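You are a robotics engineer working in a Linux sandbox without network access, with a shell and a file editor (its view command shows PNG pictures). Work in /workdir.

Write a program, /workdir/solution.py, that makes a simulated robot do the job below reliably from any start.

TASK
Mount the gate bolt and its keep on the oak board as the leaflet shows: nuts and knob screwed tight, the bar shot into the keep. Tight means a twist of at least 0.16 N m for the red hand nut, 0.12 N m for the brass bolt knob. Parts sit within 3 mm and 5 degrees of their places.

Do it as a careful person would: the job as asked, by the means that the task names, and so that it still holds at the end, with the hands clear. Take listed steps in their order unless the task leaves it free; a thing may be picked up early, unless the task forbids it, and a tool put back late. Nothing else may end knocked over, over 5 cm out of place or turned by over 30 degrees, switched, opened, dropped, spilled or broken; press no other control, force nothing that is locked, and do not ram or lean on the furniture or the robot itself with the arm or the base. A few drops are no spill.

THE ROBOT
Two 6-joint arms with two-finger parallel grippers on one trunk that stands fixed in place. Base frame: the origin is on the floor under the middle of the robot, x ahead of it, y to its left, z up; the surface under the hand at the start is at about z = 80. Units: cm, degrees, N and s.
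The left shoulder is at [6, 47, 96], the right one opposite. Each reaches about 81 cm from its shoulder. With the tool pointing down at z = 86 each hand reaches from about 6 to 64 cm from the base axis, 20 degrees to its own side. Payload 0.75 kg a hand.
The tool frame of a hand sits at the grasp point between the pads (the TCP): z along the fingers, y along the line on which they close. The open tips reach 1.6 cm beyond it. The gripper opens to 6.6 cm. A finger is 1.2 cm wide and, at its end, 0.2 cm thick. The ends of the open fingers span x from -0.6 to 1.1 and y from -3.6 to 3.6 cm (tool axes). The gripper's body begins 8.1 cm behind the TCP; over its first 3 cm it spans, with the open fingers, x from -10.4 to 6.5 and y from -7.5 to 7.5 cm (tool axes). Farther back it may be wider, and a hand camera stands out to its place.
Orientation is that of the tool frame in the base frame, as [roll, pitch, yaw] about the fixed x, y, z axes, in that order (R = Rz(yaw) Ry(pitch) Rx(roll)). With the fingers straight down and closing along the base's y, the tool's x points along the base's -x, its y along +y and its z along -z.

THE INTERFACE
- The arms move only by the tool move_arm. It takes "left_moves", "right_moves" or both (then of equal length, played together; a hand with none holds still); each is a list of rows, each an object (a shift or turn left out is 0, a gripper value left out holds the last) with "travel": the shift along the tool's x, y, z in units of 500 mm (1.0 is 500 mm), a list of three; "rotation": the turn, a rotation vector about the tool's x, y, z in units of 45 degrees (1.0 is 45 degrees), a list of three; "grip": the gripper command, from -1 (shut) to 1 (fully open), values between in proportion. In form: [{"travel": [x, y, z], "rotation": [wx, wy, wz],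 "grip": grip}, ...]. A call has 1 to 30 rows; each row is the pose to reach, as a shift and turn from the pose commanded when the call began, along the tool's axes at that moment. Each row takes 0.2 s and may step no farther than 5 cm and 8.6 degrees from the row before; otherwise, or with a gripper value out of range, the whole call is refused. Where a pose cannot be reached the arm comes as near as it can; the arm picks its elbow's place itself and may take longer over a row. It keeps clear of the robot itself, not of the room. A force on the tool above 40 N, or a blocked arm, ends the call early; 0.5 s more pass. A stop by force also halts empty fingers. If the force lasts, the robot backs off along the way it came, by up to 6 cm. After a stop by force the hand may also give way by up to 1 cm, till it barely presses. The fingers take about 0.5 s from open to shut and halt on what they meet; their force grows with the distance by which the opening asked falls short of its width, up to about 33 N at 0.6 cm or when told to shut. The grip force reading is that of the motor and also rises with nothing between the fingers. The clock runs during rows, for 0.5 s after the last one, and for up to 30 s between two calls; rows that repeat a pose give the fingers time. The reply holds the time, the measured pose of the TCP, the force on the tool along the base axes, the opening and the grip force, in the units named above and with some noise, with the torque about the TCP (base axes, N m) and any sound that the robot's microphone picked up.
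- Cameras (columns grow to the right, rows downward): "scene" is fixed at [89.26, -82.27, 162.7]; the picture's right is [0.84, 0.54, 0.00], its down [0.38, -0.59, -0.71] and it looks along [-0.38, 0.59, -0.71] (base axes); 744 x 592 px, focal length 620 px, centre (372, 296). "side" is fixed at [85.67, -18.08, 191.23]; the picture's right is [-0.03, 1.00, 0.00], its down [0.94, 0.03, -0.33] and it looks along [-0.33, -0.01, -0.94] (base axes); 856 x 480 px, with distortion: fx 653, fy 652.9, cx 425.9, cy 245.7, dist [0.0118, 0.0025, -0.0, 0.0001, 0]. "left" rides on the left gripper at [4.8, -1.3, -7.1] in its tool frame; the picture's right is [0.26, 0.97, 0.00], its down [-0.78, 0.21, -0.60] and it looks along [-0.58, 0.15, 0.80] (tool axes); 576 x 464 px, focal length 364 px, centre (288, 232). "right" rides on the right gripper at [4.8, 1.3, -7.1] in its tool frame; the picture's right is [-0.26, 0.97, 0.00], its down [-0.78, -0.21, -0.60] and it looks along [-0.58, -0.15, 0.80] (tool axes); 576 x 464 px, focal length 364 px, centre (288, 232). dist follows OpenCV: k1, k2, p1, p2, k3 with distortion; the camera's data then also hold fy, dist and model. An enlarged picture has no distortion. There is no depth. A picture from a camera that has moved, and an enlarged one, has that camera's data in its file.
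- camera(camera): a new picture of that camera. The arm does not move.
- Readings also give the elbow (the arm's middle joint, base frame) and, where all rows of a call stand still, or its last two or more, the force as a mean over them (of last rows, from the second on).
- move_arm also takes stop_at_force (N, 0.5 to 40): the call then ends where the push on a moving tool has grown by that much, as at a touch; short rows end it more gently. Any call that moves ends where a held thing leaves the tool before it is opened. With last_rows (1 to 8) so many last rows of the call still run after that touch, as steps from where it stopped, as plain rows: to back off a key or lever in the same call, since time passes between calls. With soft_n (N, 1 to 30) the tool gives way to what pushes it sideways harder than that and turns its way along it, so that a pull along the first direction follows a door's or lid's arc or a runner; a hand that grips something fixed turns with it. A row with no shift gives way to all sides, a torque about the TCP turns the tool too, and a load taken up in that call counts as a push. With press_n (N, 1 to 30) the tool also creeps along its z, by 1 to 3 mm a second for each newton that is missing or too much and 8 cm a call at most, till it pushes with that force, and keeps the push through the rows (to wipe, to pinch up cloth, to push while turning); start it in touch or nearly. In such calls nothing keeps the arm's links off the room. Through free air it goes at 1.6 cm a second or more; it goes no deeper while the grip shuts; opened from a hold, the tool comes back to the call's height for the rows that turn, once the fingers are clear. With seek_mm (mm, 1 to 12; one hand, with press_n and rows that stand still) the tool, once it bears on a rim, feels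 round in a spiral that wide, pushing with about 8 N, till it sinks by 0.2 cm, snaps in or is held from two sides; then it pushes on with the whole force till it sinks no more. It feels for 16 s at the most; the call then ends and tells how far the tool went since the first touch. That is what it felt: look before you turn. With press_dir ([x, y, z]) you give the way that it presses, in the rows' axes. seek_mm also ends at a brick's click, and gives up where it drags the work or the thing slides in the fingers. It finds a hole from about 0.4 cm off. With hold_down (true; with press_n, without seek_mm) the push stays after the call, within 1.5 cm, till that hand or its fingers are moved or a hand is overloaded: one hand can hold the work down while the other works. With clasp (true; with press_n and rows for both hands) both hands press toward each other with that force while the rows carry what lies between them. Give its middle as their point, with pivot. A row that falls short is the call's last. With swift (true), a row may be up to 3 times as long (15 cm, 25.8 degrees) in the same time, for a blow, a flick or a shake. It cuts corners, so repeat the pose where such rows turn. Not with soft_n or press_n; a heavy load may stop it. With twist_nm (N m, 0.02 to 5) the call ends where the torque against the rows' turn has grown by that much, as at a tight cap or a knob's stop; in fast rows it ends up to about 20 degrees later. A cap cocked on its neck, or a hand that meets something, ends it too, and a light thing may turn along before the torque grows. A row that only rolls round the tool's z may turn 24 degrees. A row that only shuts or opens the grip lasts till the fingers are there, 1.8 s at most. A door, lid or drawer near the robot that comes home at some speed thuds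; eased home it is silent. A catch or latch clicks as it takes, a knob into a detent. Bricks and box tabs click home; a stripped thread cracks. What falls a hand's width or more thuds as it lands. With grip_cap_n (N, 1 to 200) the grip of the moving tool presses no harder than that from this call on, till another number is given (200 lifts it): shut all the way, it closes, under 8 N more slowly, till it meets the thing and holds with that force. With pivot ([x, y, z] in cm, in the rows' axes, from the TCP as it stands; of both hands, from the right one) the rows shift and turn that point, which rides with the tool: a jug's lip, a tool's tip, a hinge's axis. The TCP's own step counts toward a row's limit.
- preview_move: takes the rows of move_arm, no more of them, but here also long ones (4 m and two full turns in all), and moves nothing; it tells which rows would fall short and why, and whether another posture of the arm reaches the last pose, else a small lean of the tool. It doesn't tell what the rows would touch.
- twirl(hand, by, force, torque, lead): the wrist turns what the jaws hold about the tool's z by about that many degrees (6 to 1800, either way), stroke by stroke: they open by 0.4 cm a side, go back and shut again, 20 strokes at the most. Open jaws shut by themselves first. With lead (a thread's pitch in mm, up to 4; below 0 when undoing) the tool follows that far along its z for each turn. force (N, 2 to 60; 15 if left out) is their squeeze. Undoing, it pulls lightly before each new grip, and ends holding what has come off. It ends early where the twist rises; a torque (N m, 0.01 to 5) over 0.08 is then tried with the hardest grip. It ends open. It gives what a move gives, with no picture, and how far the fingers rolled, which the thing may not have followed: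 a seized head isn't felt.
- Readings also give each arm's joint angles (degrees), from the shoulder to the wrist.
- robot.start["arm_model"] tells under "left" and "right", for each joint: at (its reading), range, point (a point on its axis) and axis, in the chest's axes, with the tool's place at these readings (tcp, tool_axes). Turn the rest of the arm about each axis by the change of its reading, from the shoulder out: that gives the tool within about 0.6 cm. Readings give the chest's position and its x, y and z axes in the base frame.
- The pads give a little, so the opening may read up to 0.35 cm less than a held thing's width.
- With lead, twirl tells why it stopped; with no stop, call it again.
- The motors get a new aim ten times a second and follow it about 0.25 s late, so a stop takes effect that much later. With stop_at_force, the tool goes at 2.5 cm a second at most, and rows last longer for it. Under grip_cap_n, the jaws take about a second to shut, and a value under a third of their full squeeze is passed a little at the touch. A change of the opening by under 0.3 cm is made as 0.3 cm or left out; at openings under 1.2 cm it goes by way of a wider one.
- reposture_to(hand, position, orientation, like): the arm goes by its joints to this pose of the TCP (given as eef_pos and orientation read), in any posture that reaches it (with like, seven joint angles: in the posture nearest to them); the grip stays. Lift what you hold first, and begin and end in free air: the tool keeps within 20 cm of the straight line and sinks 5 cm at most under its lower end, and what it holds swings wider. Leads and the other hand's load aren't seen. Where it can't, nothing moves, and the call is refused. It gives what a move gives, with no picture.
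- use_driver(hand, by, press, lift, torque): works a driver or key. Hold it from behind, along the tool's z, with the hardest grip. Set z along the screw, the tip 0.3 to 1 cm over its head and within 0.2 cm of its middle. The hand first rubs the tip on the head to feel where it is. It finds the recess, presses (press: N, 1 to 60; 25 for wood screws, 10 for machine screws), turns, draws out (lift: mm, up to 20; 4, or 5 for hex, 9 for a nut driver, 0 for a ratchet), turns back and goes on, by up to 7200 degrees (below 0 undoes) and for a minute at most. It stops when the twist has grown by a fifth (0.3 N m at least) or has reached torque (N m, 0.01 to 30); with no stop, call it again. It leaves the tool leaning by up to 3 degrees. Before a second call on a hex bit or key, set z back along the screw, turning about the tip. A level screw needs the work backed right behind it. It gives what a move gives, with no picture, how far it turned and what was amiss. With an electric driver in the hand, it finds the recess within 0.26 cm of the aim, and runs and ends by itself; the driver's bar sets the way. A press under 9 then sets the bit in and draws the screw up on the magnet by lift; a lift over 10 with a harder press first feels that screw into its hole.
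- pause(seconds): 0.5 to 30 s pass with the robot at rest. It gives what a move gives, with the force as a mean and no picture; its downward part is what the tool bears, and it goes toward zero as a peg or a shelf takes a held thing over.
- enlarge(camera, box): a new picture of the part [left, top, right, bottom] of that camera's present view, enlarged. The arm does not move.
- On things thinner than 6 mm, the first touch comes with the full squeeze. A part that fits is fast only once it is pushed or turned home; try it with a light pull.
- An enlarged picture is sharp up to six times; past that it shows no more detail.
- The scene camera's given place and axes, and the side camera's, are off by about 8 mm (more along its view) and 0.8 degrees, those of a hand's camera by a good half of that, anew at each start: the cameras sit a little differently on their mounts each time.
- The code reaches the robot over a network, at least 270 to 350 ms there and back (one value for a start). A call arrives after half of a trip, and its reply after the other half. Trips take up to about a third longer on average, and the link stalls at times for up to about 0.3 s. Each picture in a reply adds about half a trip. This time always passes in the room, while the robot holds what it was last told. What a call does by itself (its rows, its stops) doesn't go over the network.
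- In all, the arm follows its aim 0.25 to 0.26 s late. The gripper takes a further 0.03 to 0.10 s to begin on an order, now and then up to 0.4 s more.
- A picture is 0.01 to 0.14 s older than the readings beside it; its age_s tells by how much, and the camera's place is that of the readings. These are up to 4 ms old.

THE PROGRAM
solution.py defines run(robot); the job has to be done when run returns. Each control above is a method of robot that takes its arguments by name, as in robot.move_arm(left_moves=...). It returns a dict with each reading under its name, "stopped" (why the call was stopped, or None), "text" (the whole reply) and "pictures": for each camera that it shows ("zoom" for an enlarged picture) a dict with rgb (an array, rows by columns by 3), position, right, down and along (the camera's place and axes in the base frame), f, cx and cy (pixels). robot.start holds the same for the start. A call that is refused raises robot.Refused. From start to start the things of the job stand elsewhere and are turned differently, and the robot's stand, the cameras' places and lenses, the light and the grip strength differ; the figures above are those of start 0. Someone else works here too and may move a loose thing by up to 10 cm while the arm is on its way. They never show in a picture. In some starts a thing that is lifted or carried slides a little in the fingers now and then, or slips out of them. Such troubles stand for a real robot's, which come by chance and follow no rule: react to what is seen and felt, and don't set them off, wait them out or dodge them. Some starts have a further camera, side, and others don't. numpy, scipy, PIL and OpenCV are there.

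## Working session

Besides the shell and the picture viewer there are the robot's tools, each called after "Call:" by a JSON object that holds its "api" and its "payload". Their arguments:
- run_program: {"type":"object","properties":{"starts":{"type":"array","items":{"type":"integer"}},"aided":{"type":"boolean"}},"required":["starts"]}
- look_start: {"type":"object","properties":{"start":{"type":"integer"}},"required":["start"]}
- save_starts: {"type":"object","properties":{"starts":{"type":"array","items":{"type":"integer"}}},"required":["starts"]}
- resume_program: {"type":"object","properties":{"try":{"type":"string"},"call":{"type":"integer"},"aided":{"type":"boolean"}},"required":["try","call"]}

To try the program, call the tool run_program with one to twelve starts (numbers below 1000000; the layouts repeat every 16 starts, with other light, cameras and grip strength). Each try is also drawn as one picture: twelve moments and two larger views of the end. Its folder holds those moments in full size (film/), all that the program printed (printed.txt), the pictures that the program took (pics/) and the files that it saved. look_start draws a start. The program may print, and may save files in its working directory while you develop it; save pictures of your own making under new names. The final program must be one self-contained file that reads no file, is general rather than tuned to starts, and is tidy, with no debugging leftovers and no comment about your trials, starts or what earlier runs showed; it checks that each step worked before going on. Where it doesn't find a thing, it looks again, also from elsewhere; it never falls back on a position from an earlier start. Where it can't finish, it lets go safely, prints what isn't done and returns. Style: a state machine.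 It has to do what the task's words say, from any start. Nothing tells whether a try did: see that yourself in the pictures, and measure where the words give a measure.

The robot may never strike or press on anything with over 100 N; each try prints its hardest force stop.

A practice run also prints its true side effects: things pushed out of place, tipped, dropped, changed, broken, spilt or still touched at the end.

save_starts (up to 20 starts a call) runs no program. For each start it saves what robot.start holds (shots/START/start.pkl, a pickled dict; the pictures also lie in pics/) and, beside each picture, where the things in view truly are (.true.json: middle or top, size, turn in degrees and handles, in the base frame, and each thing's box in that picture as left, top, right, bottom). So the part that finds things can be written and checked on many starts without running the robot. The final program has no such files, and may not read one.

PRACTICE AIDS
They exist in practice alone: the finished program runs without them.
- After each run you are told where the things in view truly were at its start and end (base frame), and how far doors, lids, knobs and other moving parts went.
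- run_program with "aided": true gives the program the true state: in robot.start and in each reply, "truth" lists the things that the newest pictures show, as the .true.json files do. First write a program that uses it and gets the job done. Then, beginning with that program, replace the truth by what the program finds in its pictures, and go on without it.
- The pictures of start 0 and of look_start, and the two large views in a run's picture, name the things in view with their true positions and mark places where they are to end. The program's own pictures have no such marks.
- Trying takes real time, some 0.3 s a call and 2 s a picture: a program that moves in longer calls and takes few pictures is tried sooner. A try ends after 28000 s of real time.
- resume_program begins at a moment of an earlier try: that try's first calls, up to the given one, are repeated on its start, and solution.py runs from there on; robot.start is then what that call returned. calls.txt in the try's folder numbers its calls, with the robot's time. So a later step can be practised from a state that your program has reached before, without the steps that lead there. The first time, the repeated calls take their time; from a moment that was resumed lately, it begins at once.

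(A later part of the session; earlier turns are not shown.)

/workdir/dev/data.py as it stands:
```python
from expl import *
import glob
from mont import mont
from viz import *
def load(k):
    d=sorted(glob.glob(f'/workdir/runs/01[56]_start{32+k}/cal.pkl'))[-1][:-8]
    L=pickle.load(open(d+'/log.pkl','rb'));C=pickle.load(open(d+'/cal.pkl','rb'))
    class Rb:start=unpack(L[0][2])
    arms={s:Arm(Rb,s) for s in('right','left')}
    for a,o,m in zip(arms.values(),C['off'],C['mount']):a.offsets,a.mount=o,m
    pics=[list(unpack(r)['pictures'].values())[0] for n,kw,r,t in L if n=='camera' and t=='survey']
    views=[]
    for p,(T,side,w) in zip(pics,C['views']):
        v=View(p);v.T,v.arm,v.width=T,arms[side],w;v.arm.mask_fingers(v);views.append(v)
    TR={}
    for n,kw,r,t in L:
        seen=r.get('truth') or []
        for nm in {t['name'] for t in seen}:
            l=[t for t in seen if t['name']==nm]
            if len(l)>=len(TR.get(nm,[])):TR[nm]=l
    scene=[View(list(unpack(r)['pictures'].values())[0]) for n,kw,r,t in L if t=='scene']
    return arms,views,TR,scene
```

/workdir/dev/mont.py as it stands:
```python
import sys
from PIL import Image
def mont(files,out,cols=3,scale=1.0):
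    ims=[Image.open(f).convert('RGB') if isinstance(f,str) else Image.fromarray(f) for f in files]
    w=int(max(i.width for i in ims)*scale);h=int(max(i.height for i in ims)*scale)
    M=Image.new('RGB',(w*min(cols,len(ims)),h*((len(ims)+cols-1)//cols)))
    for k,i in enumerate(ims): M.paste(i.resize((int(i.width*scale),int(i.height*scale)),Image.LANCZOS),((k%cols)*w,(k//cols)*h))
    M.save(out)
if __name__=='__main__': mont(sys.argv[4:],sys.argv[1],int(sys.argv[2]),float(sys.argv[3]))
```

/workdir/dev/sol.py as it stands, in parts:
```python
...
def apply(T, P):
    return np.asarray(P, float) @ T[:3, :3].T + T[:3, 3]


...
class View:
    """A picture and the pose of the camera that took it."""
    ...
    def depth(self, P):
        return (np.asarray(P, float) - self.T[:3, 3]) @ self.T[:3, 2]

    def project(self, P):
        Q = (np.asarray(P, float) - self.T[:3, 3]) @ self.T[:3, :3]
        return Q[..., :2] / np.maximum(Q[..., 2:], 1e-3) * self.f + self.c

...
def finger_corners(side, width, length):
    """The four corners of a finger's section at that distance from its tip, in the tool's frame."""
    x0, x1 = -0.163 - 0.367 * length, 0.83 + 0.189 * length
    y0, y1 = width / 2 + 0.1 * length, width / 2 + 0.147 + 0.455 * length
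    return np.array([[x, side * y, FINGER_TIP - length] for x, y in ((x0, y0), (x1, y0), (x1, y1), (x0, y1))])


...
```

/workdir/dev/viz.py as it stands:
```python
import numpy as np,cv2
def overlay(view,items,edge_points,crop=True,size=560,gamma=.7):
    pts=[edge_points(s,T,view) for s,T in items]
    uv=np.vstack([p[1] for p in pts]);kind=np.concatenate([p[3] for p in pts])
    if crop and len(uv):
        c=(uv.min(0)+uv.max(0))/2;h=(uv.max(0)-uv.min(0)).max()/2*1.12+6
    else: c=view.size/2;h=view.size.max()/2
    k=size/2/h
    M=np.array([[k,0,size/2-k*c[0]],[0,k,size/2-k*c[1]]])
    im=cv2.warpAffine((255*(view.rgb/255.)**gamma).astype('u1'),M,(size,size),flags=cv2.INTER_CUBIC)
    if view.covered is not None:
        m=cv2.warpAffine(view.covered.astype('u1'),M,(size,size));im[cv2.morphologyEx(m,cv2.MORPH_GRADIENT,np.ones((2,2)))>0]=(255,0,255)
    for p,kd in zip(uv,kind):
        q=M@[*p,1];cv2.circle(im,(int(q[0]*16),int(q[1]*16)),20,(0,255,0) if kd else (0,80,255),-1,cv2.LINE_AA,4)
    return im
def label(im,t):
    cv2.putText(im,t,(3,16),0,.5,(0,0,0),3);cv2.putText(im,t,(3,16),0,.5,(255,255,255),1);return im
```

View /tmp/b.png

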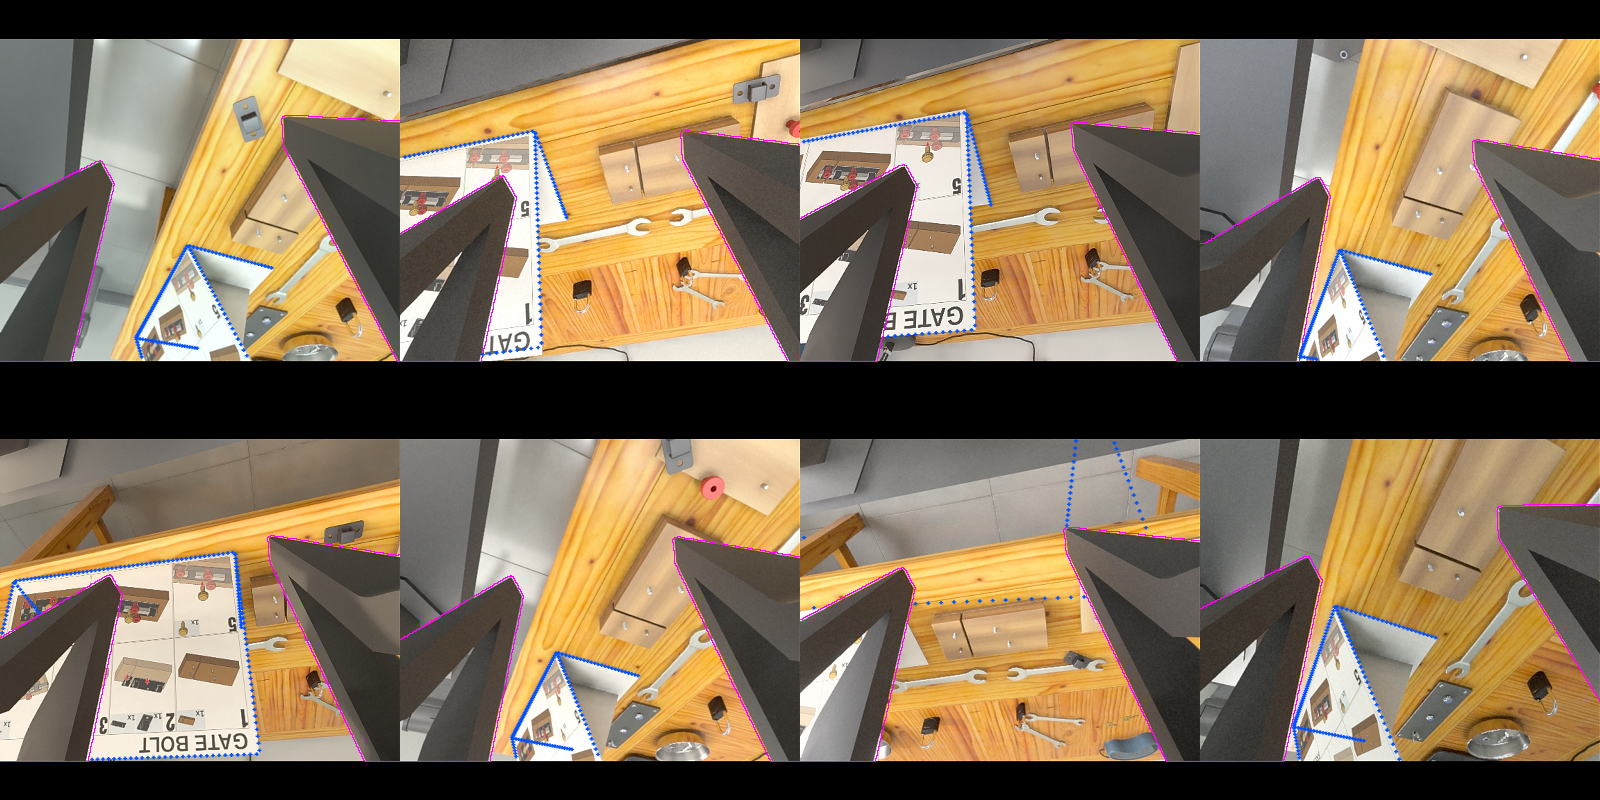

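```bash
cd /workdir && cat > /tmp/h.py <<'E'
import sys;sys.path.insert(0,'/workdir/dev')
from data import *
def hand(w,sg):
    return np.array([[-8.3,.8,-10.4,2.3],[-8.3,-.8,-10.4,2.3],[-4.5,0,-11.5,2.4],[0,3.2,-9.3,2.1],[0,-3.2,-9.3,2.1],[0,w/2+2.4,-7.8,1.8],[0,-w/2-2.4,-7.8,1.8],[4.2,0,-9.6,2.3],[5.2,-1.3*sg,-7.9,1.8],[0,0,-13,3.2],[0,0,-17,3],[0,0,-20,3]])
ims=[]
for k,cam in((0,'scene'),(7,'scene'),(9,'scene'),(0,'side'),(4,'scene'),(13,'scene')):
    s=pickle.load(open(f'shots/{k}/start.pkl','rb'))
    class Rb:start=s
    if cam not in s['pictures']:continue
    v=View(s['pictures'][cam])
    for side in('right','left'):
        a=Arm(Rb,side);H=hand(6.6,a.sign);P=apply(a.T,H[:,:3]);uv=v.project(P);c=v.project(apply(a.T,[0,0,-9]));K=2.8*v.depth(P[0])/95
        M=np.array([[K,0,215-K*c[0]],[0,K,215-K*c[1]]]);im=cv2.warpAffine((255*(v.rgb/255)**.55).astype('u1'),M,(430,430),flags=cv2.INTER_CUBIC)
        for p,h,d in zip(uv,H,v.depth(P)):cv2.circle(im,tuple((M@[*p,1]).astype(int)),int(h[3]*v.f/d*K),(0,255,0),1)
        for sd in(-1,1):
            for L in(0,4,8):
                for p in v.project(apply(a.T,finger_corners(sd,6.6,L))):cv2.circle(im,tuple((M@[*p,1]).astype(int)),2,(255,0,0),-1)
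        ims.append(label(im,f'{k} {cam} {side}'))
mont(ims,'/tmp/a.png',4,1)
E
python /tmp/h.py
```

```text
(no output)
```

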